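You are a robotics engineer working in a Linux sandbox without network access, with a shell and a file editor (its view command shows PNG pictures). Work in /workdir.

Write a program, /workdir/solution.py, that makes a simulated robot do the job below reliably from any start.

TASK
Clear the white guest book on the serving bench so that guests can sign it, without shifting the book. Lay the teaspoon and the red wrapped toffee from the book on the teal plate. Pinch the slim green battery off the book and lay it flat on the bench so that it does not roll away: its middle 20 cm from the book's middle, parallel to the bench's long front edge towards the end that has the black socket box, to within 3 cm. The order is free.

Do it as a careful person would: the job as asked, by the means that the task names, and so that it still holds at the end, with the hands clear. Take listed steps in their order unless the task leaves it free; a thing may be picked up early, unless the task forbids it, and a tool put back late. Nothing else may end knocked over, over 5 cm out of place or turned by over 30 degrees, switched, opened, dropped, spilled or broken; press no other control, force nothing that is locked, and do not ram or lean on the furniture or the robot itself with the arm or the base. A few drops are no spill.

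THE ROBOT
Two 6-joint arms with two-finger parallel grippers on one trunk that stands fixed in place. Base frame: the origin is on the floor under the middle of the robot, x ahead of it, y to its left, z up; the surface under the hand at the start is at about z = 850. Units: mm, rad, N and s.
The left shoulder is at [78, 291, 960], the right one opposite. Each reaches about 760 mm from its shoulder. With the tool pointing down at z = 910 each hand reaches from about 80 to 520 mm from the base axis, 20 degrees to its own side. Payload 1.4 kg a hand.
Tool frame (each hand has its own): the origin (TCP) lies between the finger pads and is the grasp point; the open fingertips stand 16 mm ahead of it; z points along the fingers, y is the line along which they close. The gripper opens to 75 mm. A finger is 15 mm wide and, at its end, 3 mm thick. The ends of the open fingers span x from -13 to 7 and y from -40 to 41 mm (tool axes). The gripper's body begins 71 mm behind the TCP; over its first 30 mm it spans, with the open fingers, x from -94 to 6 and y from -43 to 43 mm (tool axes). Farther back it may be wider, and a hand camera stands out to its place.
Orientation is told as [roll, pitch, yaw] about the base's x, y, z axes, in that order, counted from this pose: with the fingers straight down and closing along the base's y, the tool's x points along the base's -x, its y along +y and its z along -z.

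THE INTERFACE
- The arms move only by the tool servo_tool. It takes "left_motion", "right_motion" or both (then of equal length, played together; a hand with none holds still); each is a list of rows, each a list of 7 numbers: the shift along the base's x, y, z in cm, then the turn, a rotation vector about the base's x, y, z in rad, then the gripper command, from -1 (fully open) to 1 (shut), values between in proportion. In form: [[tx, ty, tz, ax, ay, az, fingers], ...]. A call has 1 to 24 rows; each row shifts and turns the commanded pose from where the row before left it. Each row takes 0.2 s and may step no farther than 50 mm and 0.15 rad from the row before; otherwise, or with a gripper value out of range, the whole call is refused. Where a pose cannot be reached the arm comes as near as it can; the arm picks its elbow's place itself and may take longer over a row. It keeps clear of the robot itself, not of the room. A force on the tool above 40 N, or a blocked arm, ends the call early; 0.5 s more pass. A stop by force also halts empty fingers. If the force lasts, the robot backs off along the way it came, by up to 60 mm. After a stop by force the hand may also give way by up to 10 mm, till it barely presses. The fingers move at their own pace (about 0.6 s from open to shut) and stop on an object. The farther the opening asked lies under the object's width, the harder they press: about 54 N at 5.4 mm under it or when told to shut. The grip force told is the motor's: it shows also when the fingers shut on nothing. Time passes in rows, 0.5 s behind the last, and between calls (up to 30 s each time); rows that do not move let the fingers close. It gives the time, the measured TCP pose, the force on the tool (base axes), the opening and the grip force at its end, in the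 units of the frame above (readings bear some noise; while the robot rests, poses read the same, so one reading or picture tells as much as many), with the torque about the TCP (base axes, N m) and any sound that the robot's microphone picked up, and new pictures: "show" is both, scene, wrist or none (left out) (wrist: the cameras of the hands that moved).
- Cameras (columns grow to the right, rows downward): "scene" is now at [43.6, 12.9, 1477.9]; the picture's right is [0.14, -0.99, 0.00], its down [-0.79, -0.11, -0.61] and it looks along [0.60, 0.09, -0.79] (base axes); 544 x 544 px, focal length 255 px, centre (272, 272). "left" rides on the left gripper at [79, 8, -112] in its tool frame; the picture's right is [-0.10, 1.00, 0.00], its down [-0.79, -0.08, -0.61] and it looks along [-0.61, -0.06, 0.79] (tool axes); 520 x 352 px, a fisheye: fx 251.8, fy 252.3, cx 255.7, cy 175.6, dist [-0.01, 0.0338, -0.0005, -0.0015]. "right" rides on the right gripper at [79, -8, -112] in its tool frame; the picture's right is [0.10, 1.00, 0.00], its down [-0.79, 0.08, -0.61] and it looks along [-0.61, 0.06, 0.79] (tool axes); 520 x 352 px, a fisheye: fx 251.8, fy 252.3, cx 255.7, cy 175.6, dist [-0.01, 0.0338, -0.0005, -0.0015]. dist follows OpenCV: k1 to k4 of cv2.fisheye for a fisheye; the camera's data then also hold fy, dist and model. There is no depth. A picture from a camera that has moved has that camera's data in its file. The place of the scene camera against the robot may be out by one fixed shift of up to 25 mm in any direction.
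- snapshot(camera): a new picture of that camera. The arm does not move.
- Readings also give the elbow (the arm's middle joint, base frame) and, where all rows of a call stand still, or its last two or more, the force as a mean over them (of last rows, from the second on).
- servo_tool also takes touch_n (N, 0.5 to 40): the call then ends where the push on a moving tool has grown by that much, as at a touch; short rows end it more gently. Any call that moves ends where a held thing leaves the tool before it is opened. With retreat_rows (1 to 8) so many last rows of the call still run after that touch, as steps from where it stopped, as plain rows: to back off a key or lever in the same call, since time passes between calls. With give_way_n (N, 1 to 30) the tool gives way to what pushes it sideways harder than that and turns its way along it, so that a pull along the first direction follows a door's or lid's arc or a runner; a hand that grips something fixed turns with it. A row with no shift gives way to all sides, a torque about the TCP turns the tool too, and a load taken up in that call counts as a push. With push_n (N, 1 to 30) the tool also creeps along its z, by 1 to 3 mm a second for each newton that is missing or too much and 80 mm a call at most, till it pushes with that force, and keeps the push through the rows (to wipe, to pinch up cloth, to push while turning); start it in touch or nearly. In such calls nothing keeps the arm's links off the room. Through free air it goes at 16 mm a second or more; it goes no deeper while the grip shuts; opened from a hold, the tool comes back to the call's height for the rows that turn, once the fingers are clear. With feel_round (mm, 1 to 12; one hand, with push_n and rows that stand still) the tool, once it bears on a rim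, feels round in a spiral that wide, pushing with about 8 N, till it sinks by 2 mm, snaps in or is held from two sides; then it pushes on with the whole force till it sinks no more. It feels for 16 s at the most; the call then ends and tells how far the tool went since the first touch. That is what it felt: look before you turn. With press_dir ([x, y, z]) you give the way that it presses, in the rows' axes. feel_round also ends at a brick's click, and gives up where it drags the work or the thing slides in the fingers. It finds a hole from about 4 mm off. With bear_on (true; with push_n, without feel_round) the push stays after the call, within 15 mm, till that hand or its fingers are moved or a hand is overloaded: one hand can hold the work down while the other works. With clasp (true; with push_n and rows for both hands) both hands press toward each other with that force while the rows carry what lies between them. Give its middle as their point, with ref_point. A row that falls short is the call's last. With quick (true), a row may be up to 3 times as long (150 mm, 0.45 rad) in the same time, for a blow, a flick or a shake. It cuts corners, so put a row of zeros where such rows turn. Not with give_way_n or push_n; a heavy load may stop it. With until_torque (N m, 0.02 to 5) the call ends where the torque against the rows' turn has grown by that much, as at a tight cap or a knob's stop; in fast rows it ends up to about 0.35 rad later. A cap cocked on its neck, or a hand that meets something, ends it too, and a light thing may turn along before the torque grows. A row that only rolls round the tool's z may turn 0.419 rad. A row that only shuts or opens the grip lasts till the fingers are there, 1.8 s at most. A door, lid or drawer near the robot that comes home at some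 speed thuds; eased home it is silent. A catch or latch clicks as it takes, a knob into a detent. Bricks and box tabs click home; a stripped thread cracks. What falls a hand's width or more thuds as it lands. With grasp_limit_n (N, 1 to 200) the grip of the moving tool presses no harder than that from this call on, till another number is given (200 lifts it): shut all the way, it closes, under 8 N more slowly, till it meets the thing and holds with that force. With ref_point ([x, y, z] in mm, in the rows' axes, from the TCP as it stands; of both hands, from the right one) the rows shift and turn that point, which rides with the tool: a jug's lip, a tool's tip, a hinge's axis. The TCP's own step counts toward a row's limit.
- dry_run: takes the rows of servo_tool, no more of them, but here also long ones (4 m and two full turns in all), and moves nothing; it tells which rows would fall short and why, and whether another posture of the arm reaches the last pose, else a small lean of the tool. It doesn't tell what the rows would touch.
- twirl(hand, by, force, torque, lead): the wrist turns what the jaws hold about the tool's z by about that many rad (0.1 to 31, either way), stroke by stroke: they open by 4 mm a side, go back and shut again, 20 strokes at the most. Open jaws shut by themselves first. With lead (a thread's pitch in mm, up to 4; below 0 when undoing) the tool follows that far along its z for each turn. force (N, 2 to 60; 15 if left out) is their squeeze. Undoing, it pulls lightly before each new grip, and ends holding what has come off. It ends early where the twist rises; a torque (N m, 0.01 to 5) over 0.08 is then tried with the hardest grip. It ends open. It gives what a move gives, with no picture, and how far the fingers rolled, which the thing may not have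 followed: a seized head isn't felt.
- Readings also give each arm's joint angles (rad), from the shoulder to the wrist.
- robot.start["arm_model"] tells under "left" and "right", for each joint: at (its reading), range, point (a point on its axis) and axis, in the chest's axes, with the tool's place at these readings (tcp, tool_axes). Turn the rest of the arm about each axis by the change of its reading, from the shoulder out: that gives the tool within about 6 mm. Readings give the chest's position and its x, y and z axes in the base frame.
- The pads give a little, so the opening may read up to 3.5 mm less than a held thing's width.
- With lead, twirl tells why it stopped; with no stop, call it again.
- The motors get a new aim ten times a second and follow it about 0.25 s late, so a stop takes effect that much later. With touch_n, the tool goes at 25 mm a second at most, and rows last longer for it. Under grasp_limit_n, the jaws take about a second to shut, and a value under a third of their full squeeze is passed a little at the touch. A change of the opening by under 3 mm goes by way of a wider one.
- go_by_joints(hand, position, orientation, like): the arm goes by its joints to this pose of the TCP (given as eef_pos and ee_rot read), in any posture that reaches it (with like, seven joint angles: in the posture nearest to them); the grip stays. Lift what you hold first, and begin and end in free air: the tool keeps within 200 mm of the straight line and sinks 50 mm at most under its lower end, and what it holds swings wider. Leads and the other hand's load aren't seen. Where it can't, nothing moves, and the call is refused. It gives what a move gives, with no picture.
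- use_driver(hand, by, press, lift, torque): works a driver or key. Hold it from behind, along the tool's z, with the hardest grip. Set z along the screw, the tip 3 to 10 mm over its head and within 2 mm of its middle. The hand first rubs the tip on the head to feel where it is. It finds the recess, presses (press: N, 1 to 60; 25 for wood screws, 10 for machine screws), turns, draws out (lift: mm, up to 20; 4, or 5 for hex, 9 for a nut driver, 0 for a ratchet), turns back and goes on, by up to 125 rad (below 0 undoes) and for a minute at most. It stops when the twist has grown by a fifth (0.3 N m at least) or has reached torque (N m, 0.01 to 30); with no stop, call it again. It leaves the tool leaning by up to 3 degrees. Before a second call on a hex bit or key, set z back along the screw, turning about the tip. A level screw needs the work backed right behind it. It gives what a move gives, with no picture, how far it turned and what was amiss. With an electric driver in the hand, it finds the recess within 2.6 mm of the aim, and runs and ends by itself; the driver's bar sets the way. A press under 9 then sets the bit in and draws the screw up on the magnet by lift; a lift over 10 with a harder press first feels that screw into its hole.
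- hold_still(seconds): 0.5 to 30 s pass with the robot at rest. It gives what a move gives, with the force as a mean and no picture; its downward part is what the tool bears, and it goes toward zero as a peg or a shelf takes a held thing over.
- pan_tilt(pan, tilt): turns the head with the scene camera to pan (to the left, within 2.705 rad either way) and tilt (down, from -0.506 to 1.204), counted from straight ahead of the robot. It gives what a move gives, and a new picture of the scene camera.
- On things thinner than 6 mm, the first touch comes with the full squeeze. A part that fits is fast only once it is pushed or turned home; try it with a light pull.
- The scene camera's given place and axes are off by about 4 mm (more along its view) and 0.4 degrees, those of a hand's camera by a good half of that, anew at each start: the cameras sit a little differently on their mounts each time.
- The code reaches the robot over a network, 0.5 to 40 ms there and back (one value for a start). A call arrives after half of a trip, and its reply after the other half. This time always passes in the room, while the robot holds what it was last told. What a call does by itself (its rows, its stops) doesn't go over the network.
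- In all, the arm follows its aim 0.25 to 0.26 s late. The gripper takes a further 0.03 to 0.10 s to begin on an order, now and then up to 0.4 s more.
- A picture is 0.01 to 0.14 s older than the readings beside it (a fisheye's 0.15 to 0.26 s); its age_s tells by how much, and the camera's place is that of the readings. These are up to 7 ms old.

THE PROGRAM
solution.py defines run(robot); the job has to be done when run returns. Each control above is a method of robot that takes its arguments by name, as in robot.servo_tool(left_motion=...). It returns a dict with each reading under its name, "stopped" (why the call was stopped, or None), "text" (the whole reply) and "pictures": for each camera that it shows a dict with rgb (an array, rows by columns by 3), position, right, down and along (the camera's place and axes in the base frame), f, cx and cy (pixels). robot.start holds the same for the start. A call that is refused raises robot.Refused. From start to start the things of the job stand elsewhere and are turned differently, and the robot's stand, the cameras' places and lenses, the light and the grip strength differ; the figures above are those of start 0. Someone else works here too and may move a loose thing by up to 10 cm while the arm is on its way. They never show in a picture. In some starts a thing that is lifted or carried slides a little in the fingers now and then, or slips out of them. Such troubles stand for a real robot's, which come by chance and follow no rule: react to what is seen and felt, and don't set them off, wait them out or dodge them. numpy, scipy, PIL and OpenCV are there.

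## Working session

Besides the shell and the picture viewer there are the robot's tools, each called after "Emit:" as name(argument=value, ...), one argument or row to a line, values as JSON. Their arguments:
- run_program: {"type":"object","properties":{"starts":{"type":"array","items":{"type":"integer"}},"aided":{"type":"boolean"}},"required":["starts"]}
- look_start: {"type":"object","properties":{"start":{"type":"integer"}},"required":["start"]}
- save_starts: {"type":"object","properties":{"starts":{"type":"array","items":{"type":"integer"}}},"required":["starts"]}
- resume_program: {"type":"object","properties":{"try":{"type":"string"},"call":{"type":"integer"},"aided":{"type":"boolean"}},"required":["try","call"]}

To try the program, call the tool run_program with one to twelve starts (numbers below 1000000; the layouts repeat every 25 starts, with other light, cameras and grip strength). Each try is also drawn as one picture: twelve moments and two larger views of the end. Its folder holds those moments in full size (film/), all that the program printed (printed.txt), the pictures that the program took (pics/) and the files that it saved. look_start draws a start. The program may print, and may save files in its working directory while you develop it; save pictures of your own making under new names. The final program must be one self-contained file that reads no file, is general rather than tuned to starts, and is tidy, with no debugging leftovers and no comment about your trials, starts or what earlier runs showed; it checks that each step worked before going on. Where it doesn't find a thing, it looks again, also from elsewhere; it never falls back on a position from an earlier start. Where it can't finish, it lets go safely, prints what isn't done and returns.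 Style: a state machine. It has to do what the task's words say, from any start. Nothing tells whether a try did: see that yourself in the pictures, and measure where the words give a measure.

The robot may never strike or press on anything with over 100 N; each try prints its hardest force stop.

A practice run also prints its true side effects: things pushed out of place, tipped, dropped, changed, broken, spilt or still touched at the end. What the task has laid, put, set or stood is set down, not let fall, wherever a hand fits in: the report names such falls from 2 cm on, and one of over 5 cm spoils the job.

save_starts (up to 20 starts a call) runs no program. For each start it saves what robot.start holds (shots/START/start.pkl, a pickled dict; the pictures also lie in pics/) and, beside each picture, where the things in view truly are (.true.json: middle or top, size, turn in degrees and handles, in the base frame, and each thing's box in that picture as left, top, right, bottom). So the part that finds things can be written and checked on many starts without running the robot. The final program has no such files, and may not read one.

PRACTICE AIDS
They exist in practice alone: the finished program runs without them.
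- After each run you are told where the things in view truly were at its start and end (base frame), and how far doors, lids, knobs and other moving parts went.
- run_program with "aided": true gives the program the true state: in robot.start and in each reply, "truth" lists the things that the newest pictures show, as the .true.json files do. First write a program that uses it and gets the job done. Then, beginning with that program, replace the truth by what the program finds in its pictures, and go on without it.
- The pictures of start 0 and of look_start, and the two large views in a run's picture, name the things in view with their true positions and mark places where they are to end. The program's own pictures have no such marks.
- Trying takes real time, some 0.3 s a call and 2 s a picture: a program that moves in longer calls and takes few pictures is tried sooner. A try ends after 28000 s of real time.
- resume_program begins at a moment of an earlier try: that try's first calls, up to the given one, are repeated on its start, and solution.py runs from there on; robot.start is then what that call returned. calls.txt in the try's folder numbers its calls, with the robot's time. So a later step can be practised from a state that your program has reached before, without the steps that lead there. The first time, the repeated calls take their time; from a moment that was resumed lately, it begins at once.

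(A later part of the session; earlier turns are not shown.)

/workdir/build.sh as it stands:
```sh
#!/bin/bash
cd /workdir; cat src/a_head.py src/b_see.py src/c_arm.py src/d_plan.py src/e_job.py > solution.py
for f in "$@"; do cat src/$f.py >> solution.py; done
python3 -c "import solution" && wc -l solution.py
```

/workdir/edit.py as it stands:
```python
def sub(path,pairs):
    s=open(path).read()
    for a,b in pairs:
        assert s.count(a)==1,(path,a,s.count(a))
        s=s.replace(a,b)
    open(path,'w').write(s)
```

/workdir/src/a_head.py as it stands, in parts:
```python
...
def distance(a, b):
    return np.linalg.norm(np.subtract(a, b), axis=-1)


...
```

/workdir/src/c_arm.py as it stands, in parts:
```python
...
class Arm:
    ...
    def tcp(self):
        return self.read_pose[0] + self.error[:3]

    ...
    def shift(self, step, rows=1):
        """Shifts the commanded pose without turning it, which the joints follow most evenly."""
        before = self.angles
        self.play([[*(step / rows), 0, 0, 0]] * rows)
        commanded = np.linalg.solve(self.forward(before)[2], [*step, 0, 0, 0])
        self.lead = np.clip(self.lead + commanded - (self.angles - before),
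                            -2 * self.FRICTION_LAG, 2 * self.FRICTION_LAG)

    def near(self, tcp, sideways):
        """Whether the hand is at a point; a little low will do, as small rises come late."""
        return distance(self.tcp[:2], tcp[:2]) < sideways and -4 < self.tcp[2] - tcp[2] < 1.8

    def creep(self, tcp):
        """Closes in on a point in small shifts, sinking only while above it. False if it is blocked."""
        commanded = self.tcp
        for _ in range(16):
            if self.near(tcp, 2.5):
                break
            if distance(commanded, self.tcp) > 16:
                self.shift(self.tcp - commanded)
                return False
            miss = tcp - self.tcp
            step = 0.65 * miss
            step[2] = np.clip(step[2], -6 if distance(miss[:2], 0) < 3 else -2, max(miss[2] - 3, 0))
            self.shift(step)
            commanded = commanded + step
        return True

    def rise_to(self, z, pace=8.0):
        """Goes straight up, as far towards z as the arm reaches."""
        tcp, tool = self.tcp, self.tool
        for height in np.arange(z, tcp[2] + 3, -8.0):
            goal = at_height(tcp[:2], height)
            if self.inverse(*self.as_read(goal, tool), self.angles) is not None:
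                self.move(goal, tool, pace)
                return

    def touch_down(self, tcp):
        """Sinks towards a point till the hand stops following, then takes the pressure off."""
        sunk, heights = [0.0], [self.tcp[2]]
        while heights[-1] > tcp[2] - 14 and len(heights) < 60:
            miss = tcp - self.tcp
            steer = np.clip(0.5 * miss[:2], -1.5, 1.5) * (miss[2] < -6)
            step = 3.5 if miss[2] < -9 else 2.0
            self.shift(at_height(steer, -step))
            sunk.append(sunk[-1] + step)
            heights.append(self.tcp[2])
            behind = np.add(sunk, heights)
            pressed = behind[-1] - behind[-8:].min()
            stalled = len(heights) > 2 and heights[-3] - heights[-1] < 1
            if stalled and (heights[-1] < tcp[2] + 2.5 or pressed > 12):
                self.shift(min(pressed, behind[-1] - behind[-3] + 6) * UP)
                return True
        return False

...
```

Emit:
run_program(
  starts=[4,7,9,16,23,21],
  aided=true,
)

```text
start 4: the program ran to its end; ended at 31 s after 17 calls; force stops 0; side effects: teaspoon is still touched; picture: runs/026_start4/film.png
truly, at the start (base frame, mm): teaspoon middle [541.0, -8.0, 868.0], turned 0.0 degrees; side plate middle [488.0, 197.0, 860.0], turned 145.0 degrees; wrapped toffee middle [541.0, -63.0, 867.0], turned 0.0 degrees; aa battery middle [541.0, -138.0, 868.0], turned 0.0 degrees; serving bench left end top [510.0, -50.0, 850.0], turned 0.0 degrees; guest book middle [541.0, -78.0, 855.0], turned 0.0 degrees
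truly, at the end (base frame, mm): teaspoon middle [540.0, -7.0, 888.0], turned -1.0 degrees; side plate middle [488.0, 197.0, 860.0], turned 145.0 degrees; wrapped toffee middle [541.0, -63.0, 867.0], turned 0.0 degrees; aa battery middle [541.0, -140.0, 868.0], turned 0.0 degrees; serving bench left end top [510.0, -50.0, 850.0], turned 0.0 degrees; guest book middle [541.0, -78.0, 855.0], turned 0.0 degrees; kitchen scale tare button middle [674.0, 240.0, 869.0], slid to -0.0 (shut 0.0, open 2.0); white lantern door middle [802.0, 120.0, 942.0], turned to 0.0 degrees (shut 0.0, open 120.0); battery candle middle [850.0, 120.0, 897.0], turned 0.0 degrees; washing-up bowl middle [875.0, -45.0, 880.0], turned 0.0 degrees; white lantern middle [850.0, 120.0, 977.0], turned -90.0 degrees; kitchen scale middle [760.0, 295.0, 859.0], turned -90.0 degrees; white lantern carry ring middle [850.0, 120.0, 1112.0], turned to 0.0 degrees (shut 0.0, open 95.0); wine glass middle [890.0, -190.0, 952.0], turned 0.0 degrees; tea bag middle [675.0, -490.0, 853.0]; tea bag middle [665.0, -565.0, 853.0]
truly, parts that move: white lantern door turns from 0 (shut) to 120 (open) degrees: 0 at the start, 0 to 0 on the way, 0 at the end; white lantern carry ring turns from 0 (shut) to 95 (open) degrees: 0 at the start, 0 to 0 on the way, 0 at the end; top serving bench drawer slides from 0 (shut) to 638 (open) mm: 0 at the start, 0 to 0 on the way, 0 at the end; kitchen scale tare button slides from 0 (shut) to 2 (open) mm: -0 at the start, -0 to -0 on the way, -0 at the end
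HOLD [11,10,-14]-1/0g4.7 [12,9,-14]-1/0g4.7 SLIP  out o
Not done: battery, teaspoon, toffee

start 7: the program ran to its end; ended at 53 s after 36 calls; force stops 0; side effects: teaspoon is still touched; picture: runs/026_start7/film.png
truly, at the start (base frame, mm): teaspoon middle [534.0, 60.0, 868.0], turned 0.0 degrees; side plate middle [475.0, 250.0, 860.0], turned -84.0 degrees; wrapped toffee middle [534.0, 5.0, 867.0], turned 0.0 degrees; aa battery middle [534.0, -70.0, 868.0], turned 0.0 degrees; serving bench left end top [510.0, 0.0, 850.0], turned 0.0 degrees; guest book middle [534.0, -10.0, 855.0], turned 0.0 degrees
truly, at the end (base frame, mm): teaspoon middle [531.0, 57.0, 889.0], turned -1.0 degrees; side plate middle [475.0, 250.0, 860.0], turned -84.0 degrees; wrapped toffee middle [534.0, 5.0, 867.0], turned 0.0 degrees; aa battery middle [534.0, -70.0, 868.0], turned 0.0 degrees; serving bench left end top [510.0, 0.0, 850.0], turned 0.0 degrees; guest book middle [534.0, -10.0, 855.0], turned 0.0 degrees; kitchen scale tare button middle [674.0, 290.0, 869.0], slid to -0.0 (shut 0.0, open 2.0); white lantern door middle [802.0, 170.0, 942.0], turned to 0.0 degrees (shut 0.0, open 120.0); battery candle middle [850.0, 170.0, 897.0], turned 0.0 degrees; white lantern middle [850.0, 170.0, 977.0], turned -90.0 degrees; washing-up bowl middle [875.0, 5.0, 880.0], turned 0.0 degrees; kitchen scale middle [760.0, 345.0, 859.0], turned -90.0 degrees; white lantern carry ring middle [850.0, 170.0, 1112.0], turned to 0.0 degrees (shut 0.0, open 95.0); wine glass middle [890.0, -140.0, 952.0], turned 0.0 degrees; tea bag middle [665.0, -515.0, 853.0]; tea bag middle [675.0, -440.0, 853.0]
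truly, parts that move: white lantern door turns from 0 (shut) to 120 (open) degrees: 0 at the start, 0 to 0 on the way, 0 at the end; white lantern carry ring turns from 0 (shut) to 95 (open) degrees: 0 at the start, 0 to 0 on the way, 0 at the end; kitchen scale tare button slides from 0 (shut) to 2 (open) mm: -0 at the start, -0 to -0 on the way, -0 at the end
HOLD [-7,-18,-15]-1/1g4.8 [-7,-19,-15]-1/1g4.8 [-7,-18,-15]-1/1g4.8 [-8,-21,-16]-1/1g4.8 [-7,-18,-14]-1/1g4.8 [-9,-21,-16]-1/1g4.8 [-7,-18,-15]-1/0g4.8 [-9,-21,-15]-1/0g4.8 [-7,-18,-15]-1/1g4.8 [-9,-21,-16]-1/1g4.8
Not done: battery, teaspoon, toffee

start 9: the program ran to its end; ended at 67 s after 48 calls; force stops 0; side effects: teaspoon is still touched; picture: runs/026_start9/film.png
truly, at the start (base frame, mm): teaspoon middle [556.0, 15.0, 868.0], turned 0.0 degrees; side plate middle [520.0, 189.0, 860.0], turned -17.0 degrees; wrapped toffee middle [556.0, -40.0, 867.0], turned 0.0 degrees; aa battery middle [556.0, -115.0, 868.0], turned 0.0 degrees; serving bench left end top [560.0, -50.0, 850.0], turned 0.0 degrees; guest book middle [556.0, -55.0, 855.0], turned 0.0 degrees
truly, at the end (base frame, mm): teaspoon middle [555.0, 14.0, 885.0], turned -1.0 degrees; side plate middle [520.0, 189.0, 860.0], turned -17.0 degrees; wrapped toffee middle [556.0, -40.0, 867.0], turned 0.0 degrees; aa battery middle [556.0, -117.0, 868.0], turned 0.0 degrees; serving bench left end top [560.0, -50.0, 850.0], turned 0.0 degrees; guest book middle [556.0, -55.0, 855.0], turned 0.0 degrees; kitchen scale tare button middle [724.0, 240.0, 869.0], slid to -0.0 (shut 0.0, open 2.0); white lantern door middle [852.0, 120.0, 942.0], turned to 0.0 degrees (shut 0.0, open 120.0); battery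 candle middle [900.0, 120.0, 897.0], turned 0.0 degrees; white lantern middle [900.0, 120.0, 977.0], turned -90.0 degrees; washing-up bowl middle [925.0, -45.0, 880.0], turned 0.0 degrees; kitchen scale middle [810.0, 295.0, 859.0], turned -90.0 degrees; white lantern carry ring middle [900.0, 120.0, 1112.0], turned to 0.0 degrees (shut 0.0, open 95.0); wine glass middle [940.0, -190.0, 952.0], turned 0.0 degrees
truly, parts that move: white lantern door turns from 0 (shut) to 120 (open) degrees: 0 at the start, 0 to 0 on the way, 0 at the end; white lantern carry ring turns from 0 (shut) to 95 (open) degrees: 0 at the start, 0 to 0 on the way, 0 at the end; kitchen scale tare button slides from 0 (shut) to 2 (open) mm: -0 at the start, -0 to -0 on the way, -0 at the end; top serving bench drawer slides from 0 (shut) to 638 (open) mm: 0 at the start, 0 to 0 on the way, 0 at the end
HOLD [2,-1,-12]-1/0g5 [2,-0,-13]-1/0g4.9 [3,1,-13]-1/1g4.9 [2,-1,-13]-1/1g4.9 [3,2,-13]-1/0g4.9 [2,-1,-13]-1/1g4.9 [2,2,-13]-1/0g4.9 [2,-1,-13]-1/0g4.9 [3,2,-13]-1/0g4.9 [1,-0,-12]-1/1g4.9
Not done: battery, teaspoon, toffee

start 16: the program ran to its end; ended at 80 s after 60 calls; force stops 0; side effects: teaspoon is still touched; teaspoon doesn't lie flat; picture: runs/026_start16/film.png
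truly, at the start (base frame, mm): teaspoon middle [459.0, 104.0, 868.0], turned 0.0 degrees; side plate middle [432.0, 258.0, 860.0], turned 177.0 degrees; wrapped toffee middle [459.0, 49.0, 867.0], turned 0.0 degrees; aa battery middle [459.0, -26.0, 868.0], turned 0.0 degrees; serving bench left end top [460.0, 50.0, 850.0], turned 0.0 degrees; tea bag middle [625.0, -390.0, 853.0]; tea bag middle [615.0, -465.0, 853.0]; top serving bench drawer middle [607.0, -250.0, 660.0], slid to 0.0 (shut 0.0, open 638.0); guest book middle [459.0, 34.0, 855.0], turned 0.0 degrees; mug middle [680.0, -540.0, 897.0], turned -110.0 degrees; milk jug middle [780.0, -380.0, 900.0], turned -100.0 degrees; sugar bowl middle [800.0, -230.0, 878.0], turned 0.0 degrees; mug middle [660.0, -670.0, 897.0], turned -60.0 degrees; kitchen scale tare button middle [624.0, 340.0, 869.0], slid to -0.0 (shut 0.0, open 2.0)
truly, at the end (base frame, mm): teaspoon middle [466.0, 75.0, 890.0], turned -2.0 degrees; side plate middle [432.0, 258.0, 860.0], turned 177.0 degrees; wrapped toffee middle [459.0, 49.0, 867.0], turned 0.0 degrees; aa battery middle [459.0, -24.0, 868.0], turned 0.0 degrees; serving bench left end top [460.0, 50.0, 850.0], turned 0.0 degrees; guest book middle [459.0, 34.0, 855.0], turned 0.0 degrees; kitchen scale tare button middle [624.0, 340.0, 869.0], slid to -0.0 (shut 0.0, open 2.0); white lantern door middle [752.0, 220.0, 942.0], turned to 0.0 degrees (shut 0.0, open 120.0); washing-up bowl middle [825.0, 55.0, 880.0], turned 0.0 degrees; tea bag middle [615.0, -465.0, 853.0]; battery candle middle [800.0, 220.0, 897.0], turned 0.0 degrees; white lantern middle [800.0, 220.0, 977.0], turned -90.0 degrees; tea bag middle [625.0, -390.0, 853.0]; kitchen scale middle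 [710.0, 395.0, 859.0], turned -90.0 degrees; wine glass middle [840.0, -90.0, 952.0], turned 0.0 degrees; mug middle [680.0, -540.0, 897.0], turned -110.0 degrees
truly, parts that move: top serving bench drawer slides from 0 (shut) to 638 (open) mm: 0 at the start, 0 to 0 on the way, 0 at the end; kitchen scale tare button slides from 0 (shut) to 2 (open) mm: -0 at the start, -0 to -0 on the way, -0 at the end; white lantern door turns from 0 (shut) to 120 (open) degrees: 0 at the start, 0 to 0 on the way, 0 at the end; white lantern carry ring turns from 0 (shut) to 95 (open) degrees: 0 at the start, 0 to 0 on the way, 0 at the end
HOLD [2,13,-13]-2/9g4.8 [1,13,-13]-2/9g4.8 [2,14,-13]-2/9g4.8 [1,13,-12]-2/9g4.8 [2,14,-13]-2/10g4.8 [1,13,-13]-2/9g4.8 [2,14,-12]-2/10g4.8 [1,12,-12]-2/9g4.8 [2,14,-13]-2/10g4.8 [1,13,-12]-2/9g4.8
Not done: battery, teaspoon, toffee

start 23: the program ran to its end; ended at 50 s after 35 calls; force stops 0; side effects: teaspoon is still touched; picture: runs/026_start23/film.png
truly, at the start (base frame, mm): teaspoon middle [455.0, -9.0, 868.0], turned 0.0 degrees; side plate middle [402.0, 209.0, 860.0], turned -178.0 degrees; wrapped toffee middle [455.0, -64.0, 867.0], turned 0.0 degrees; aa battery middle [455.0, -139.0, 868.0], turned 0.0 degrees; serving bench left end top [460.0, -50.0, 850.0], turned 0.0 degrees; guest book middle [455.0, -79.0, 855.0], turned 0.0 degrees; kitchen scale tare button middle [624.0, 240.0, 869.0], slid to -0.0 (shut 0.0, open 2.0); kitchen scale middle [710.0, 295.0, 859.0], turned -90.0 degrees
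truly, at the end (base frame, mm): teaspoon middle [454.0, -10.0, 892.0], turned 1.0 degrees; side plate middle [402.0, 209.0, 860.0], turned -178.0 degrees; wrapped toffee middle [455.0, -64.0, 867.0], turned 0.0 degrees; aa battery middle [455.0, -141.0, 868.0], turned 0.0 degrees; serving bench left end top [460.0, -50.0, 850.0], turned 0.0 degrees; guest book middle [455.0, -79.0, 855.0], turned 0.0 degrees; kitchen scale tare button middle [624.0, 240.0, 869.0], slid to -0.0 (shut 0.0, open 2.0); white lantern door middle [752.0, 120.0, 942.0], turned to 0.0 degrees (shut 0.0, open 120.0); battery candle middle [800.0, 120.0, 897.0], turned 0.0 degrees; washing-up bowl middle [825.0, -45.0, 880.0], turned 0.0 degrees; tea bag middle [625.0, -490.0, 853.0]; white lantern middle [800.0, 120.0, 977.0], turned -90.0 degrees; tea bag middle [615.0, -565.0, 853.0]; kitchen scale middle [710.0, 295.0, 859.0], turned -90.0 degrees; white lantern carry ring middle [800.0, 120.0, 1112.0], turned to 0.0 degrees (shut 0.0, open 95.0); wine glass middle [840.0, -190.0, 952.0], turned 0.0 degrees
truly, parts that move: kitchen scale tare button slides from 0 (shut) to 2 (open) mm: -0 at the start, -0 to -0 on the way, -0 at the end; white lantern door turns from 0 (shut) to 120 (open) degrees: 0 at the start, 0 to 0 on the way, 0 at the end; white lantern carry ring turns from 0 (shut) to 95 (open) degrees: 0 at the start, 0 to 0 on the way, 0 at the end; top serving bench drawer slides from 0 (shut) to 638 (open) mm: 0 at the start, 0 to 0 on the way, 0 at the end
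HOLD [-1,-14,-14]1/0g4.9 [-0,-15,-14]1/0g4.9 [-1,-14,-14]1/0g4.9 [-2,-16,-14]1/0g4.9 [-0,-14,-14]1/0g4.9 [-2,-16,-15]1/0g4.9 [0,-14,-15]1/0g4.9 [-2,-16,-15]1/0g4.9 [-0,-14,-14]1/0g4.9 [-2,-15,-15]1/0g4.9
Not done: battery, teaspoon, toffee

start 21: the program ran to its end; ended at 38 s after 24 calls; force stops 0; side effects: teaspoon is still touched; picture: runs/026_start21/film.png
truly, at the start (base frame, mm): teaspoon middle [564.0, 91.0, 868.0], turned 0.0 degrees; side plate middle [549.0, 260.0, 860.0], turned 73.0 degrees; wrapped toffee middle [564.0, 36.0, 867.0], turned 0.0 degrees; aa battery middle [564.0, -39.0, 868.0], turned 0.0 degrees; serving bench left end top [560.0, 0.0, 850.0], turned 0.0 degrees; guest book middle [564.0, 21.0, 855.0], turned 0.0 degrees
truly, at the end (base frame, mm): teaspoon middle [564.0, 91.0, 892.0], turned 0.0 degrees; side plate middle [549.0, 260.0, 860.0], turned 73.0 degrees; wrapped toffee middle [564.0, 36.0, 867.0], turned 0.0 degrees; aa battery middle [564.0, -37.0, 868.0], turned 0.0 degrees; serving bench left end top [560.0, 0.0, 850.0], turned 0.0 degrees; guest book middle [564.0, 21.0, 855.0], turned 0.0 degrees; kitchen scale tare button middle [724.0, 290.0, 869.0], slid to -0.0 (shut 0.0, open 2.0); white lantern door middle [852.0, 170.0, 942.0], turned to 0.0 degrees (shut 0.0, open 120.0); battery candle middle [900.0, 170.0, 897.0], turned 0.0 degrees; white lantern middle [900.0, 170.0, 977.0], turned -90.0 degrees; kitchen scale middle [810.0, 345.0, 859.0], turned -90.0 degrees; washing-up bowl middle [925.0, 5.0, 880.0], turned 0.0 degrees; white lantern carry ring middle [900.0, 170.0, 1112.0], turned to 0.0 degrees (shut 0.0, open 95.0); wine glass middle [940.0, -140.0,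 952.0], turned 0.0 degrees
truly, parts that move: white lantern door turns from 0 (shut) to 120 (open) degrees: 0 at the start, 0 to 0 on the way, 0 at the end; white lantern carry ring turns from 0 (shut) to 95 (open) degrees: 0 at the start, 0 to 0 on the way, 0 at the end; kitchen scale tare button slides from 0 (shut) to 2 (open) mm: -0 at the start, -0 to -0 on the way, -0 at the end
HOLD [-15,5,-20]0/0g4.4 [-15,5,-20]0/0g4.4 SLIP  out o
Not done: battery, teaspoon, toffee
```

```bash
cd /workdir && ./build.sh z_debug x_drop2
```

```text
1445 solution.py
```

Emit:
run_program(
  starts=[21,11,14,16,7,3,9],
  aided=true,
)

```text
start 21: the program ran to its end; ended at 159 s after 109 calls; force stops 0; side effects: none; picture: runs/027_start21/film.png
truly, at the start (base frame, mm): teaspoon middle [564.0, 91.0, 868.0], turned 0.0 degrees; side plate middle [549.0, 260.0, 860.0], turned 73.0 degrees; wrapped toffee middle [564.0, 36.0, 867.0], turned 0.0 degrees; aa battery middle [564.0, -39.0, 868.0], turned 0.0 degrees; serving bench left end top [560.0, 0.0, 850.0], turned 0.0 degrees; guest book middle [564.0, 21.0, 855.0], turned 0.0 degrees
truly, at the end (base frame, mm): teaspoon middle [557.0, 260.0, 863.0], turned -1.0 degrees; side plate middle [549.0, 260.0, 860.0], turned 73.0 degrees; wrapped toffee middle [564.0, 36.0, 867.0], turned 0.0 degrees; aa battery middle [564.0, -41.0, 868.0], turned 0.0 degrees; serving bench left end top [560.0, 0.0, 850.0], turned 0.0 degrees
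truly, parts that move: white lantern door turns from 0 (shut) to 120 (open) degrees: 0 at the start, 0 to 0 on the way, 0 at the end; white lantern carry ring turns from 0 (shut) to 95 (open) degrees: 0 at the start, 0 to 0 on the way, 0 at the end; kitchen scale tare button slides from 0 (shut) to 2 (open) mm: -0 at the start, -0 to -0 on the way, -0 at the end; left serving bench door turns from 0 (shut) to 108 (open) degrees: 0 at the start, 0 to 0 on the way, 0 at the end
straddle: the fingers don't get round the teaspoon
DROP teaspoon outside book 26.5 from plate 110.5 [559.0, 150.0, 857.0] -1.0 0
carry: test drop
Not done: battery, toffee

start 11: the program ran to its end; ended at 147 s after 105 calls; force stops 0; side effects: none; picture: runs/027_start11/film.png
truly, at the start (base frame, mm): teaspoon middle [536.0, 80.0, 868.0], turned 0.0 degrees; side plate middle [477.0, 250.0, 860.0], turned 11.0 degrees; wrapped toffee middle [536.0, 25.0, 867.0], turned 0.0 degrees; aa battery middle [536.0, -50.0, 868.0], turned 0.0 degrees; serving bench left end top [510.0, 0.0, 850.0], turned 0.0 degrees; guest book middle [536.0, 10.0, 855.0], turned 0.0 degrees
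truly, at the end (base frame, mm): teaspoon middle [539.0, 304.0, 864.0], turned 7.0 degrees; side plate middle [527.0, 300.0, 860.0], turned 13.0 degrees; wrapped toffee middle [536.0, 25.0, 867.0], turned 0.0 degrees; aa battery middle [536.0, -50.0, 868.0], turned 0.0 degrees; serving bench left end top [510.0, 0.0, 850.0], turned 0.0 degrees; tea bag middle [665.0, -515.0, 853.0]; tea bag middle [675.0, -440.0, 853.0]; kitchen scale tare button middle [674.0, 290.0, 869.0], slid to -0.0 (shut 0.0, open 2.0)
truly, parts that move: white lantern door turns from 0 (shut) to 120 (open) degrees: 0 at the start, 0 to 0 on the way, 0 at the end; white lantern carry ring turns from 0 (shut) to 95 (open) degrees: 0 at the start, 0 to 0 on the way, 0 at the end; kitchen scale tare button slides from 0 (shut) to 2 (open) mm: -0 at the start, -0 to -0 on the way, -0 at the end; left serving bench door turns from 0 (shut) to 108 (open) degrees: 0 at the start, 0 to 0 on the way, 0 at the end
DROP teaspoon outside book 40.5 from plate 149.1 [502.0, 153.0, 857.0] 7.0 18
carry: test drop
Not done: battery, toffee

start 14: the program ran to its end; ended at 180 s after 123 calls; force stops 0; side effects: none; picture: runs/027_start14/film.png
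truly, at the start (base frame, mm): teaspoon middle [525.0, 51.0, 868.0], turned 0.0 degrees; side plate middle [476.0, 251.0, 860.0], turned -151.0 degrees; wrapped toffee middle [525.0, -4.0, 867.0], turned 0.0 degrees; aa battery middle [525.0, -79.0, 868.0], turned 0.0 degrees; serving bench left end top [510.0, 0.0, 850.0], turned 0.0 degrees; guest book middle [525.0, -19.0, 855.0], turned 0.0 degrees
truly, at the end (base frame, mm): teaspoon middle [513.0, 190.0, 864.0], turned -6.0 degrees; side plate middle [500.0, 192.0, 860.0], turned -152.0 degrees; wrapped toffee middle [525.0, -4.0, 867.0], turned 0.0 degrees; aa battery middle [526.0, -80.0, 868.0], turned 0.0 degrees; serving bench left end top [510.0, 0.0, 850.0], turned 0.0 degrees; tea bag middle [665.0, -515.0, 853.0]; tea bag middle [675.0, -440.0, 853.0]
truly, parts that move: white lantern door turns from 0 (shut) to 120 (open) degrees: 0 at the start, 0 to 0 on the way, 0 at the end; white lantern carry ring turns from 0 (shut) to 95 (open) degrees: 0 at the start, 0 to 0 on the way, 0 at the end; top serving bench drawer slides from 0 (shut) to 638 (open) mm: 0 at the start, 0 to 0 on the way, 0 at the end; kitchen scale tare button slides from 0 (shut) to 2 (open) mm: -0 at the start, -0 to -0 on the way, -0 at the end; left serving bench door turns from 0 (shut) to 108 (open) degrees: 0 at the start, 0 to 0 on the way, 0 at the end
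DROP teaspoon outside book -4.5 from plate 176.6 [516.0, 79.0, 868.0] -1.0 5
carry: test drop
straddle: the fingers don't get round the teaspoon
Not done: battery, toffee

start 16: the program ran to its end; ended at 399 s after 220 calls; force stops 0; side effects: teaspoon doesn't lie flat; teaspoon was let fall 3 cm into its place; picture: runs/027_start16/film.png
truly, at the start (base frame, mm): teaspoon middle [459.0, 104.0, 868.0], turned 0.0 degrees; side plate middle [432.0, 258.0, 860.0], turned 177.0 degrees; wrapped toffee middle [459.0, 49.0, 867.0], turned 0.0 degrees; aa battery middle [459.0, -26.0, 868.0], turned 0.0 degrees; serving bench left end top [460.0, 50.0, 850.0], turned 0.0 degrees; tea bag middle [625.0, -390.0, 853.0]; tea bag middle [615.0, -465.0, 853.0]; top serving bench drawer middle [607.0, -250.0, 660.0], slid to 0.0 (shut 0.0, open 638.0); guest book middle [459.0, 34.0, 855.0], turned 0.0 degrees; mug middle [680.0, -540.0, 897.0], turned -110.0 degrees; milk jug middle [780.0, -380.0, 900.0], turned -100.0 degrees; sugar bowl middle [800.0, -230.0, 878.0], turned 0.0 degrees; mug middle [660.0, -670.0, 897.0], turned -60.0 degrees; kitchen scale tare button middle [624.0, 340.0, 869.0], slid to -0.0 (shut 0.0, open 2.0)
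truly, at the end (base frame, mm): teaspoon middle [436.0, 156.0, 857.0], turned -2.0 degrees; side plate middle [427.0, 256.0, 860.0], turned -176.0 degrees; wrapped toffee middle [459.0, 49.0, 867.0], turned 0.0 degrees; aa battery middle [459.0, -28.0, 868.0], turned 0.0 degrees; serving bench left end top [460.0, 50.0, 850.0], turned 0.0 degrees; tea bag middle [615.0, -465.0, 853.0]; tea bag middle [625.0, -390.0, 853.0]; kitchen scale tare button middle [624.0, 340.0, 869.0], slid to -0.0 (shut 0.0, open 2.0); mug middle [680.0, -540.0, 897.0], turned -110.0 degrees; mug middle [660.0, -670.0, 897.0], turned -60.0 degrees; kitchen scale middle [710.0, 395.0, 859.0], turned -90.0 degrees
truly, parts that move: top serving bench drawer slides from 0 (shut) to 638 (open) mm: 0 at the start, 0 to 0 on the way, 0 at the end; kitchen scale tare button slides from 0 (shut) to 2 (open) mm: -0 at the start, -0 to -0 on the way, -0 at the end; white lantern door turns from 0 (shut) to 120 (open) degrees: 0 at the start, 0 to 0 on the way, 0 at the end; white lantern carry ring turns from 0 (shut) to 95 (open) degrees: 0 at the start, 0 to 0 on the way, 0 at the end
DROP teaspoon outside book 15.5 from plate 108.5 [455.0, 152.0, 857.0] -1.0 5
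carry: test drop
   !! 97.4 ["left joints allow a turn about the tool's z of: [2.269, -1.745]", 'stopped in row 7 (left hand): the held thing left the tool; the commanded pose is now the measured one']
carry: stopped in row 7 (left hand): the held thing left the tool; the commanded pose is now the measured one
pinch: the fingers missed the teaspoon
pinch: the fingers missed the teaspoon
pinch: the fingers missed the teaspoon
Not done: battery, teaspoon, toffee

start 7: the program ran to its end; ended at 134 s after 92 calls; force stops 0; side effects: none; picture: runs/027_start7/film.png
truly, at the start (base frame, mm): teaspoon middle [534.0, 60.0, 868.0], turned 0.0 degrees; side plate middle [475.0, 250.0, 860.0], turned -84.0 degrees; wrapped toffee middle [534.0, 5.0, 867.0], turned 0.0 degrees; aa battery middle [534.0, -70.0, 868.0], turned 0.0 degrees; serving bench left end top [510.0, 0.0, 850.0], turned 0.0 degrees; guest book middle [534.0, -10.0, 855.0], turned 0.0 degrees
truly, at the end (base frame, mm): teaspoon middle [483.0, 260.0, 864.0], turned 19.0 degrees; side plate middle [474.0, 250.0, 860.0], turned -83.0 degrees; wrapped toffee middle [534.0, 5.0, 867.0], turned 0.0 degrees; aa battery middle [534.0, -71.0, 868.0], turned 0.0 degrees; serving bench left end top [510.0, 0.0, 850.0], turned 0.0 degrees; tea bag middle [665.0, -515.0, 853.0]; tea bag middle [675.0, -440.0, 853.0]; kitchen scale tare button middle [674.0, 290.0, 869.0], slid to -0.0 (shut 0.0, open 2.0)
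truly, parts that move: white lantern door turns from 0 (shut) to 120 (open) degrees: 0 at the start, 0 to 0 on the way, 0 at the end; white lantern carry ring turns from 0 (shut) to 95 (open) degrees: 0 at the start, 0 to 0 on the way, 0 at the end; kitchen scale tare button slides from 0 (shut) to 2 (open) mm: -0 at the start, -0 to -0 on the way, -0 at the end; left serving bench door turns from 0 (shut) to 108 (open) degrees: 0 at the start, 0 to 0 on the way, 0 at the end
DROP teaspoon outside book 59.5 from plate 101.7 [502.0, 152.0, 868.0] 4.0 22
carry: test drop
set_down: nothing bears the teaspoon
Not done: battery, toffee

start 3: the program ran to its end; ended at 165 s after 117 calls; force stops 0; side effects: none; picture: runs/027_start3/film.png
truly, at the start (base frame, mm): teaspoon middle [525.0, 132.0, 868.0], turned 0.0 degrees; side plate middle [466.0, 300.0, 860.0], turned 89.0 degrees; wrapped toffee middle [525.0, 77.0, 867.0], turned 0.0 degrees; aa battery middle [525.0, 2.0, 868.0], turned 0.0 degrees; serving bench left end top [510.0, 50.0, 850.0], turned 0.0 degrees; tea bag middle [675.0, -390.0, 853.0]; tea bag middle [665.0, -465.0, 853.0]; top serving bench drawer middle [657.0, -250.0, 660.0], slid to 0.0 (shut 0.0, open 638.0); guest book middle [525.0, 62.0, 855.0], turned 0.0 degrees; mug middle [730.0, -540.0, 897.0], turned -110.0 degrees; milk jug middle [830.0, -380.0, 900.0], turned -100.0 degrees
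truly, at the end (base frame, mm): teaspoon middle [475.0, 300.0, 863.0], turned 5.0 degrees; side plate middle [466.0, 300.0, 860.0], turned 89.0 degrees; wrapped toffee middle [525.0, 77.0, 867.0], turned 0.0 degrees; aa battery middle [525.0, 3.0, 868.0], turned 0.0 degrees; serving bench left end top [510.0, 50.0, 850.0], turned 0.0 degrees; tea bag middle [665.0, -465.0, 853.0]; tea bag middle [675.0, -390.0, 853.0]; kitchen scale tare button middle [674.0, 340.0, 869.0], slid to -0.0 (shut 0.0, open 2.0)
truly, parts that move: top serving bench drawer slides from 0 (shut) to 638 (open) mm: 0 at the start, 0 to 0 on the way, 0 at the end; kitchen scale tare button slides from 0 (shut) to 2 (open) mm: -0 at the start, -0 to -0 on the way, -0 at the end; white lantern door turns from 0 (shut) to 120 (open) degrees: 0 at the start, 0 to 0 on the way, 0 at the end; white lantern carry ring turns from 0 (shut) to 95 (open) degrees: 0 at the start, 0 to 0 on the way, 0 at the end; left serving bench door turns from 0 (shut) to 108 (open) degrees: 0 at the start, 0 to 0 on the way, 0 at the end
DROP teaspoon outside book 10.5 from plate 131.2 [506.0, 175.0, 857.0] 4.0 13
carry: test drop
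Not done: battery, toffee

start 9: the program ran to its end; ended at 198 s after 139 calls; force stops 0; side effects: none; picture: runs/027_start9/film.png
truly, at the start (base frame, mm): teaspoon middle [556.0, 15.0, 868.0], turned 0.0 degrees; side plate middle [520.0, 189.0, 860.0], turned -17.0 degrees; wrapped toffee middle [556.0, -40.0, 867.0], turned 0.0 degrees; aa battery middle [556.0, -115.0, 868.0], turned 0.0 degrees; serving bench left end top [560.0, -50.0, 850.0], turned 0.0 degrees; guest book middle [556.0, -55.0, 855.0], turned 0.0 degrees
truly, at the end (base frame, mm): teaspoon middle [529.0, 186.0, 863.0], turned -15.0 degrees; side plate middle [520.0, 189.0, 860.0], turned -17.0 degrees; wrapped toffee middle [556.0, -40.0, 867.0], turned 0.0 degrees; aa battery middle [556.0, -113.0, 868.0], turned 0.0 degrees; serving bench left end top [560.0, -50.0, 850.0], turned 0.0 degrees
truly, parts that move: white lantern door turns from 0 (shut) to 120 (open) degrees: 0 at the start, 0 to 0 on the way, 0 at the end; white lantern carry ring turns from 0 (shut) to 95 (open) degrees: 0 at the start, 0 to 0 on the way, 0 at the end; kitchen scale tare button slides from 0 (shut) to 2 (open) mm: -0 at the start, -0 to -0 on the way, -0 at the end; top serving bench drawer slides from 0 (shut) to 638 (open) mm: 0 at the start, 0 to 0 on the way, 0 at the end; left serving bench door turns from 0 (shut) to 108 (open) degrees: 0 at the start, 0 to 0 on the way, 0 at the end
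   !! 105.4 ["left joints allow a turn about the tool's z of: [2.443, -1.571]", 'stopped in row 5 (left hand): the held thing left the tool; the commanded pose is now the measured one']
carry: stopped in row 5 (left hand): the held thing left the tool; the commanded pose is now the measured one
Not done: battery, toffee
```

```bash
cd /workdir && cat runs/027_start21/trace.txt | cut -c1-150 | sed -n '/CHOOSE/,/RECOVER/p' | head -56; echo; cat runs/027_start7/trace.txt | cut -c1-150 | sed -n '/test drop/,$p' | grep -v shift | sed -n '/CHOOSE/,/RELEASE/p' | grep -v -e look | head -30
```

```text
[6.2 #3] CHOOSE
    plan teaspoon left along 10 aside 0 yaw 0.0 open 25.8 clear 5.5 tilt [29.0, 29.0] goal [565.2, 254.9] -0.2 cost 4.7
[6.2 #3] APPROACH
      move [524.0, 109.0, 955.0] err [-0.2, 0.6, -1.4] [0.2, 0.3, 0.3] elbow 1.1
      move [579.0, 86.0, 920.0] err [0.5, -0.1, 1.3] [0.1, -0.1, 0.1] elbow 0.59
    look 6 [9.9, -5.8, 1.7] [1.5, -0.4, -2.5] plate [-13.4, 239.3] 59 31 off 2  
    sight tea [562.5, 91.6] -0.9 z861 s0.70 (true [564.0, 91.0, 868.0] 0 tilt 0) | tof [565.0, 36.2] -1.5 z861 s0.83 (true [564.0, 36.0, 867.0] 0 tilt
    plan teaspoon left along 10 aside 0 yaw 0.0 open 25.8 clear 5.5 tilt [25.0, 25.0] goal [565.2, 255.1] -0.9 cost 2.9
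[14.9 #6] STRADDLE
      move [577.0, 86.0, 907.0] err [-3.8, 0.5, -4.7] [0.3, 0.8, -0.4] elbow 0.69
    look 8 [8.5, -5.8, 0.5] [1.4, -0.6, -2.5] plate [-15.3, 239.1] 68 38 off 1  
    sight tea [563.8, 91.7] 0.0 z861 s0.60 (true [564.0, 91.0, 868.0] 0 tilt 0) | tof [564.0, 36.3] -1.5 z861 s0.83 (true [564.0, 36.0, 867.0] 0 tilt 
        shift [4.2, -0.3, -2.0] [576.3, 86.6, 910.2]
        shift [1.3, 0.1, -6.0] [578.3, 85.8, 909.2]
        shift [0.9, -1.1, 16.5] [579.4, 84.9, 921.4]
      creep False err [1.0, -1.8, 36.8]
straddle: the fingers don't get round the teaspoon
[21.8 #11] RECOVER
[28.9 #15] CHOOSE
    plan teaspoon left along 10 aside 0 yaw 0.0 open 25.8 clear 5.5 tilt [29.0, 29.0] goal [565.0, 254.9] -0.2 cost 4.7
[28.9 #15] APPROACH
      move [523.0, 109.0, 955.0] err [-0.7, 0.3, 0.7] [0.0, -0.0, 0.3] elbow 1.18
      move [579.0, 86.0, 920.0] err [0.2, 0.5, 1.0] [-0.2, -0.6, 0.1] elbow 0.79
    look 18 [8.9, -5.7, 1.5] [1.6, -0.3, -2.4] plate [-13.8, 239.2] 59 36 off 1  
    sight tea [562.0, 91.6] -0.7 z861 s0.66 (true [564.0, 91.0, 868.0] 0 tilt 0) | tof [565.0, 36.3] -1.9 z861 s0.83 (true [564.0, 36.0, 867.0] 0 tilt
    plan teaspoon left along 10 aside 0 yaw 0.0 open 25.8 clear 5.5 tilt [25.0, 25.0] goal [564.4, 255.1] -0.7 cost 2.9
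[37.4 #18] STRADDLE
      move [576.0, 86.0, 907.0] err [-0.6, -0.3, 2.1] [-0.1, -0.1, -0.2] elbow 0.67
    look 20 [8.3, -5.9, 1.1] [1.4, -0.6, -2.4] plate [-15.1, 239.1] 66 37 off 1  
    sight tea [562.8, 91.8] -0.2 z861 s0.59 (true [564.0, 91.0, 868.0] 0 tilt 0) | tof [564.0, 36.5] -1.3 z861 s0.83 (true [564.0, 36.0, 867.0] 0 tilt
        shift [1.2, 0.5, -6.0] [576.5, 86.1, 904.7]
        shift [0.3, 0.4, -6.0] [576.7, 86.1, 898.2]
        shift [0.1, 0.4, -6.0] [575.7, 87.7, 886.6]
        shift [0.8, -0.7, -1.3] [575.7, 87.7, 886.4]
      creep True err [-1.2, 1.0, 1.8]
    look 25 [8.4, -5.7, 1.2] [1.3, -0.6, -2.5] plate [-15.3, 239.1] 63 36 off 1  
    sight tea [562.5, 91.5] -0.2 z861 s0.58 (true [564.0, 91.0, 868.0] 0 tilt 0) | tof [564.0, 36.2] -1.3 z861 s0.84 (true [564.0, 36.0, 867.0] 0 tilt
        shift [0.6, -1.0, -1.2] [577.6, 86.9, 886.1]
      creep True err [0.9, 0.5, 1.5]
    look 27 [8.5, -5.3, 1.0] [1.5, -0.5, -2.4] plate [-15.4, 239.2] 62 36 off 1  
    sight tea [563.3, 91.6] 0.1 z861 s0.57 (true [564.0, 91.0, 868.0] 0 tilt 0) | tof [564.0, 36.5] -1.3 z861 s0.83 (true [564.0, 36.0, 867.0] 0 tilt 
[48.4 #27] PINCH
        shift [-0.0, -0.5, -0.6] [578.0, 87.1, 885.6]
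    look 29 [8.3, -5.1, 0.9] [1.3, -0.5, -2.4] plate [-15.8, 239.1] 61 36 off 1  
    sight tea [563.0, 91.6] 0.1 z861 s0.57 (true [564.0, 91.0, 868.0] 0 tilt 0) | tof [564.0, 36.2] -1.3 z861 s0.84 (true [564.0, 36.0, 867.0] 0 tilt 
        shift [-0.0, -0.5, 0.0] [578.5, 86.7, 885.7]
    look 31 [8.5, -5.0, 1.1] [1.4, -0.5, -2.3] plate [-15.8, 239.0] 61 36 off 1  
    sight tea [562.8, 91.6] 0.1 z861 s0.57 (true [564.0, 91.0, 868.0] 0 tilt 0) | tof [564.0, 36.5] -1.3 z861 s0.84 (true [564.0, 36.0, 867.0] 0 tilt 
      fingers 0.0 gap 4.6 25.8 [579.6, 86.1, 885.7]
      move [580.0, 86.0, 912.0] err [-0.9, 1.4, -2.6] [0.2, 0.3, 0.1] elbow 0.56
      move [577.0, 147.0, 912.0] err [-0.3, -0.6, -5.0] [0.5, 0.5, 0.1] elbow 0.88
      fingers 14.6 gap 14.8 0.1 [576.6, 147.0, 907.0]
      fingers 0.0 gap 0.0 23.2 [576.1, 147.3, 907.8]
carry: test drop
[64.2 #36] RECOVER
[72.6 #41] CHOOSE

[80.3 #52] CHOOSE
    plan teaspoon left along -19 aside 0 yaw 0.0 open 28.0 clear 5.6 tilt [25.0, 25.0] goal [483.3, 269.6] 3.1 cost 33.6
[80.3 #52] APPROACH
      move [420.0, 188.0, 959.0] err [1.7, 0.7, -1.0] [-0.2, -0.1, 0.2] elbow 1.71
      move [477.0, 170.0, 924.0] err [0.3, 1.1, 1.0] [0.1, -0.0, -0.2] elbow 1.53
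    sight tea [498.5, 151.9] 3.8 z860 s0.55 (true [502.0, 152.0, 868.0] 4 tilt 22) | tof [535.5, 5.4] -3.1 z861 s0.00 (true [534.0, 5.0, 867.0] 0 tilt
    plan teaspoon left along -19 aside 0 yaw 0.0 open 28.0 clear 5.6 tilt [25.0, 25.0] goal [482.6, 269.9] 3.8 cost 33.7
[88.4 #56] STRADDLE
      move [479.0, 170.0, 910.0] err [-4.1, 1.0, -1.7] [0.1, 0.6, -0.2] elbow 1.58
    sight tea [497.5, 152.0] 3.5 z860 s0.47 (true [502.0, 152.0, 868.0] 4 tilt 22) | tof [535.5, 5.4] -3.1 z861 s0.00 (true [534.0, 5.0, 867.0] 0 tilt
      creep True err [0.3, -0.2, 0.5]
    sight tea [497.5, 152.6] 4.0 z860 s0.39 (true [502.0, 152.0, 868.0] 4 tilt 22) | tof [535.5, 5.4] -3.1 z861 s0.00 (true [534.0, 5.0, 867.0] 0 tilt
[97.5 #63] PINCH
      fingers 0.0 gap 1.8 28.7 [478.5, 170.9, 887.3]
[102.7 #64] CARRY
      move [479.0, 171.0, 921.0] err [-0.9, 0.3, -0.2] [0.0, 0.7, 0.1] elbow 1.51
      move [459.0, 269.0, 921.0] err [-1.1, -1.0, -0.3] [-0.5, 0.7, -0.4] elbow 1.77
[107.6 #67] SET_DOWN
      move [459.0, 269.0, 910.0] err [0.0, -0.2, 1.1] [-0.3, 0.0, -0.2] elbow 1.81
      touch False z-expected [0.9, -0.2, -14.4] [-3.7, -4.1, -5.6, -7.3, -9.0, -9.4, -11.1, -12.2, -14.4]
set_down: nothing bears the teaspoon
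[122.0 #85] RECOVER
      touch False z-expected [0.0, 0.0, -14.0] [-3.3, -3.7, -5.2, -6.9, -8.6, -9.0, -10.7, -11.8, -14.0]
[122.0 #85] RELEASE
[133.7 #92] CHOOSE
[133.7 #92] FINISH
Not done: battery, toffee
cpu 33.5
```

```bash
cd /workdir && python3 - <<'E'
from edit import sub
s=open('src/c_arm.py').read()
a=s.index('    def creep(self, tcp):'); b=s.index('    def rise_to(')
s=s[:a]+'''    def creep(self, tcp):
        """Closes in on a point in small shifts, sinking only while above it. False if it is blocked."""
        behind = np.zeros(3)
        for _ in range(16):
            if self.near(tcp, 2.5):
                break
            if distance(behind, 0) > 14:
                self.shift(-behind)
                return False
            miss, before = tcp - self.tcp, self.tcp
            step = 0.65 * miss
            step[2] = np.clip(step[2], -6 if distance(miss[:2], 0) < 3 else -2, max(miss[2] - 3, 0))
            self.shift(step)
            moved = self.tcp - before
            behind = (behind + step - moved) * (distance(moved, 0) < 4)
        return True

'''+s[b:]
open('src/c_arm.py','w').write(s)
sub('src/c_arm.py',[('while heights[-1] > tcp[2] - 14 and','while heights[-1] > tcp[2] - 25 and')])
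E
echo "_WHAT=TOFFEE" > src/x_t.py; ./build.sh z_debug x_t x_drop2
```

```text
1447 solution.py
```

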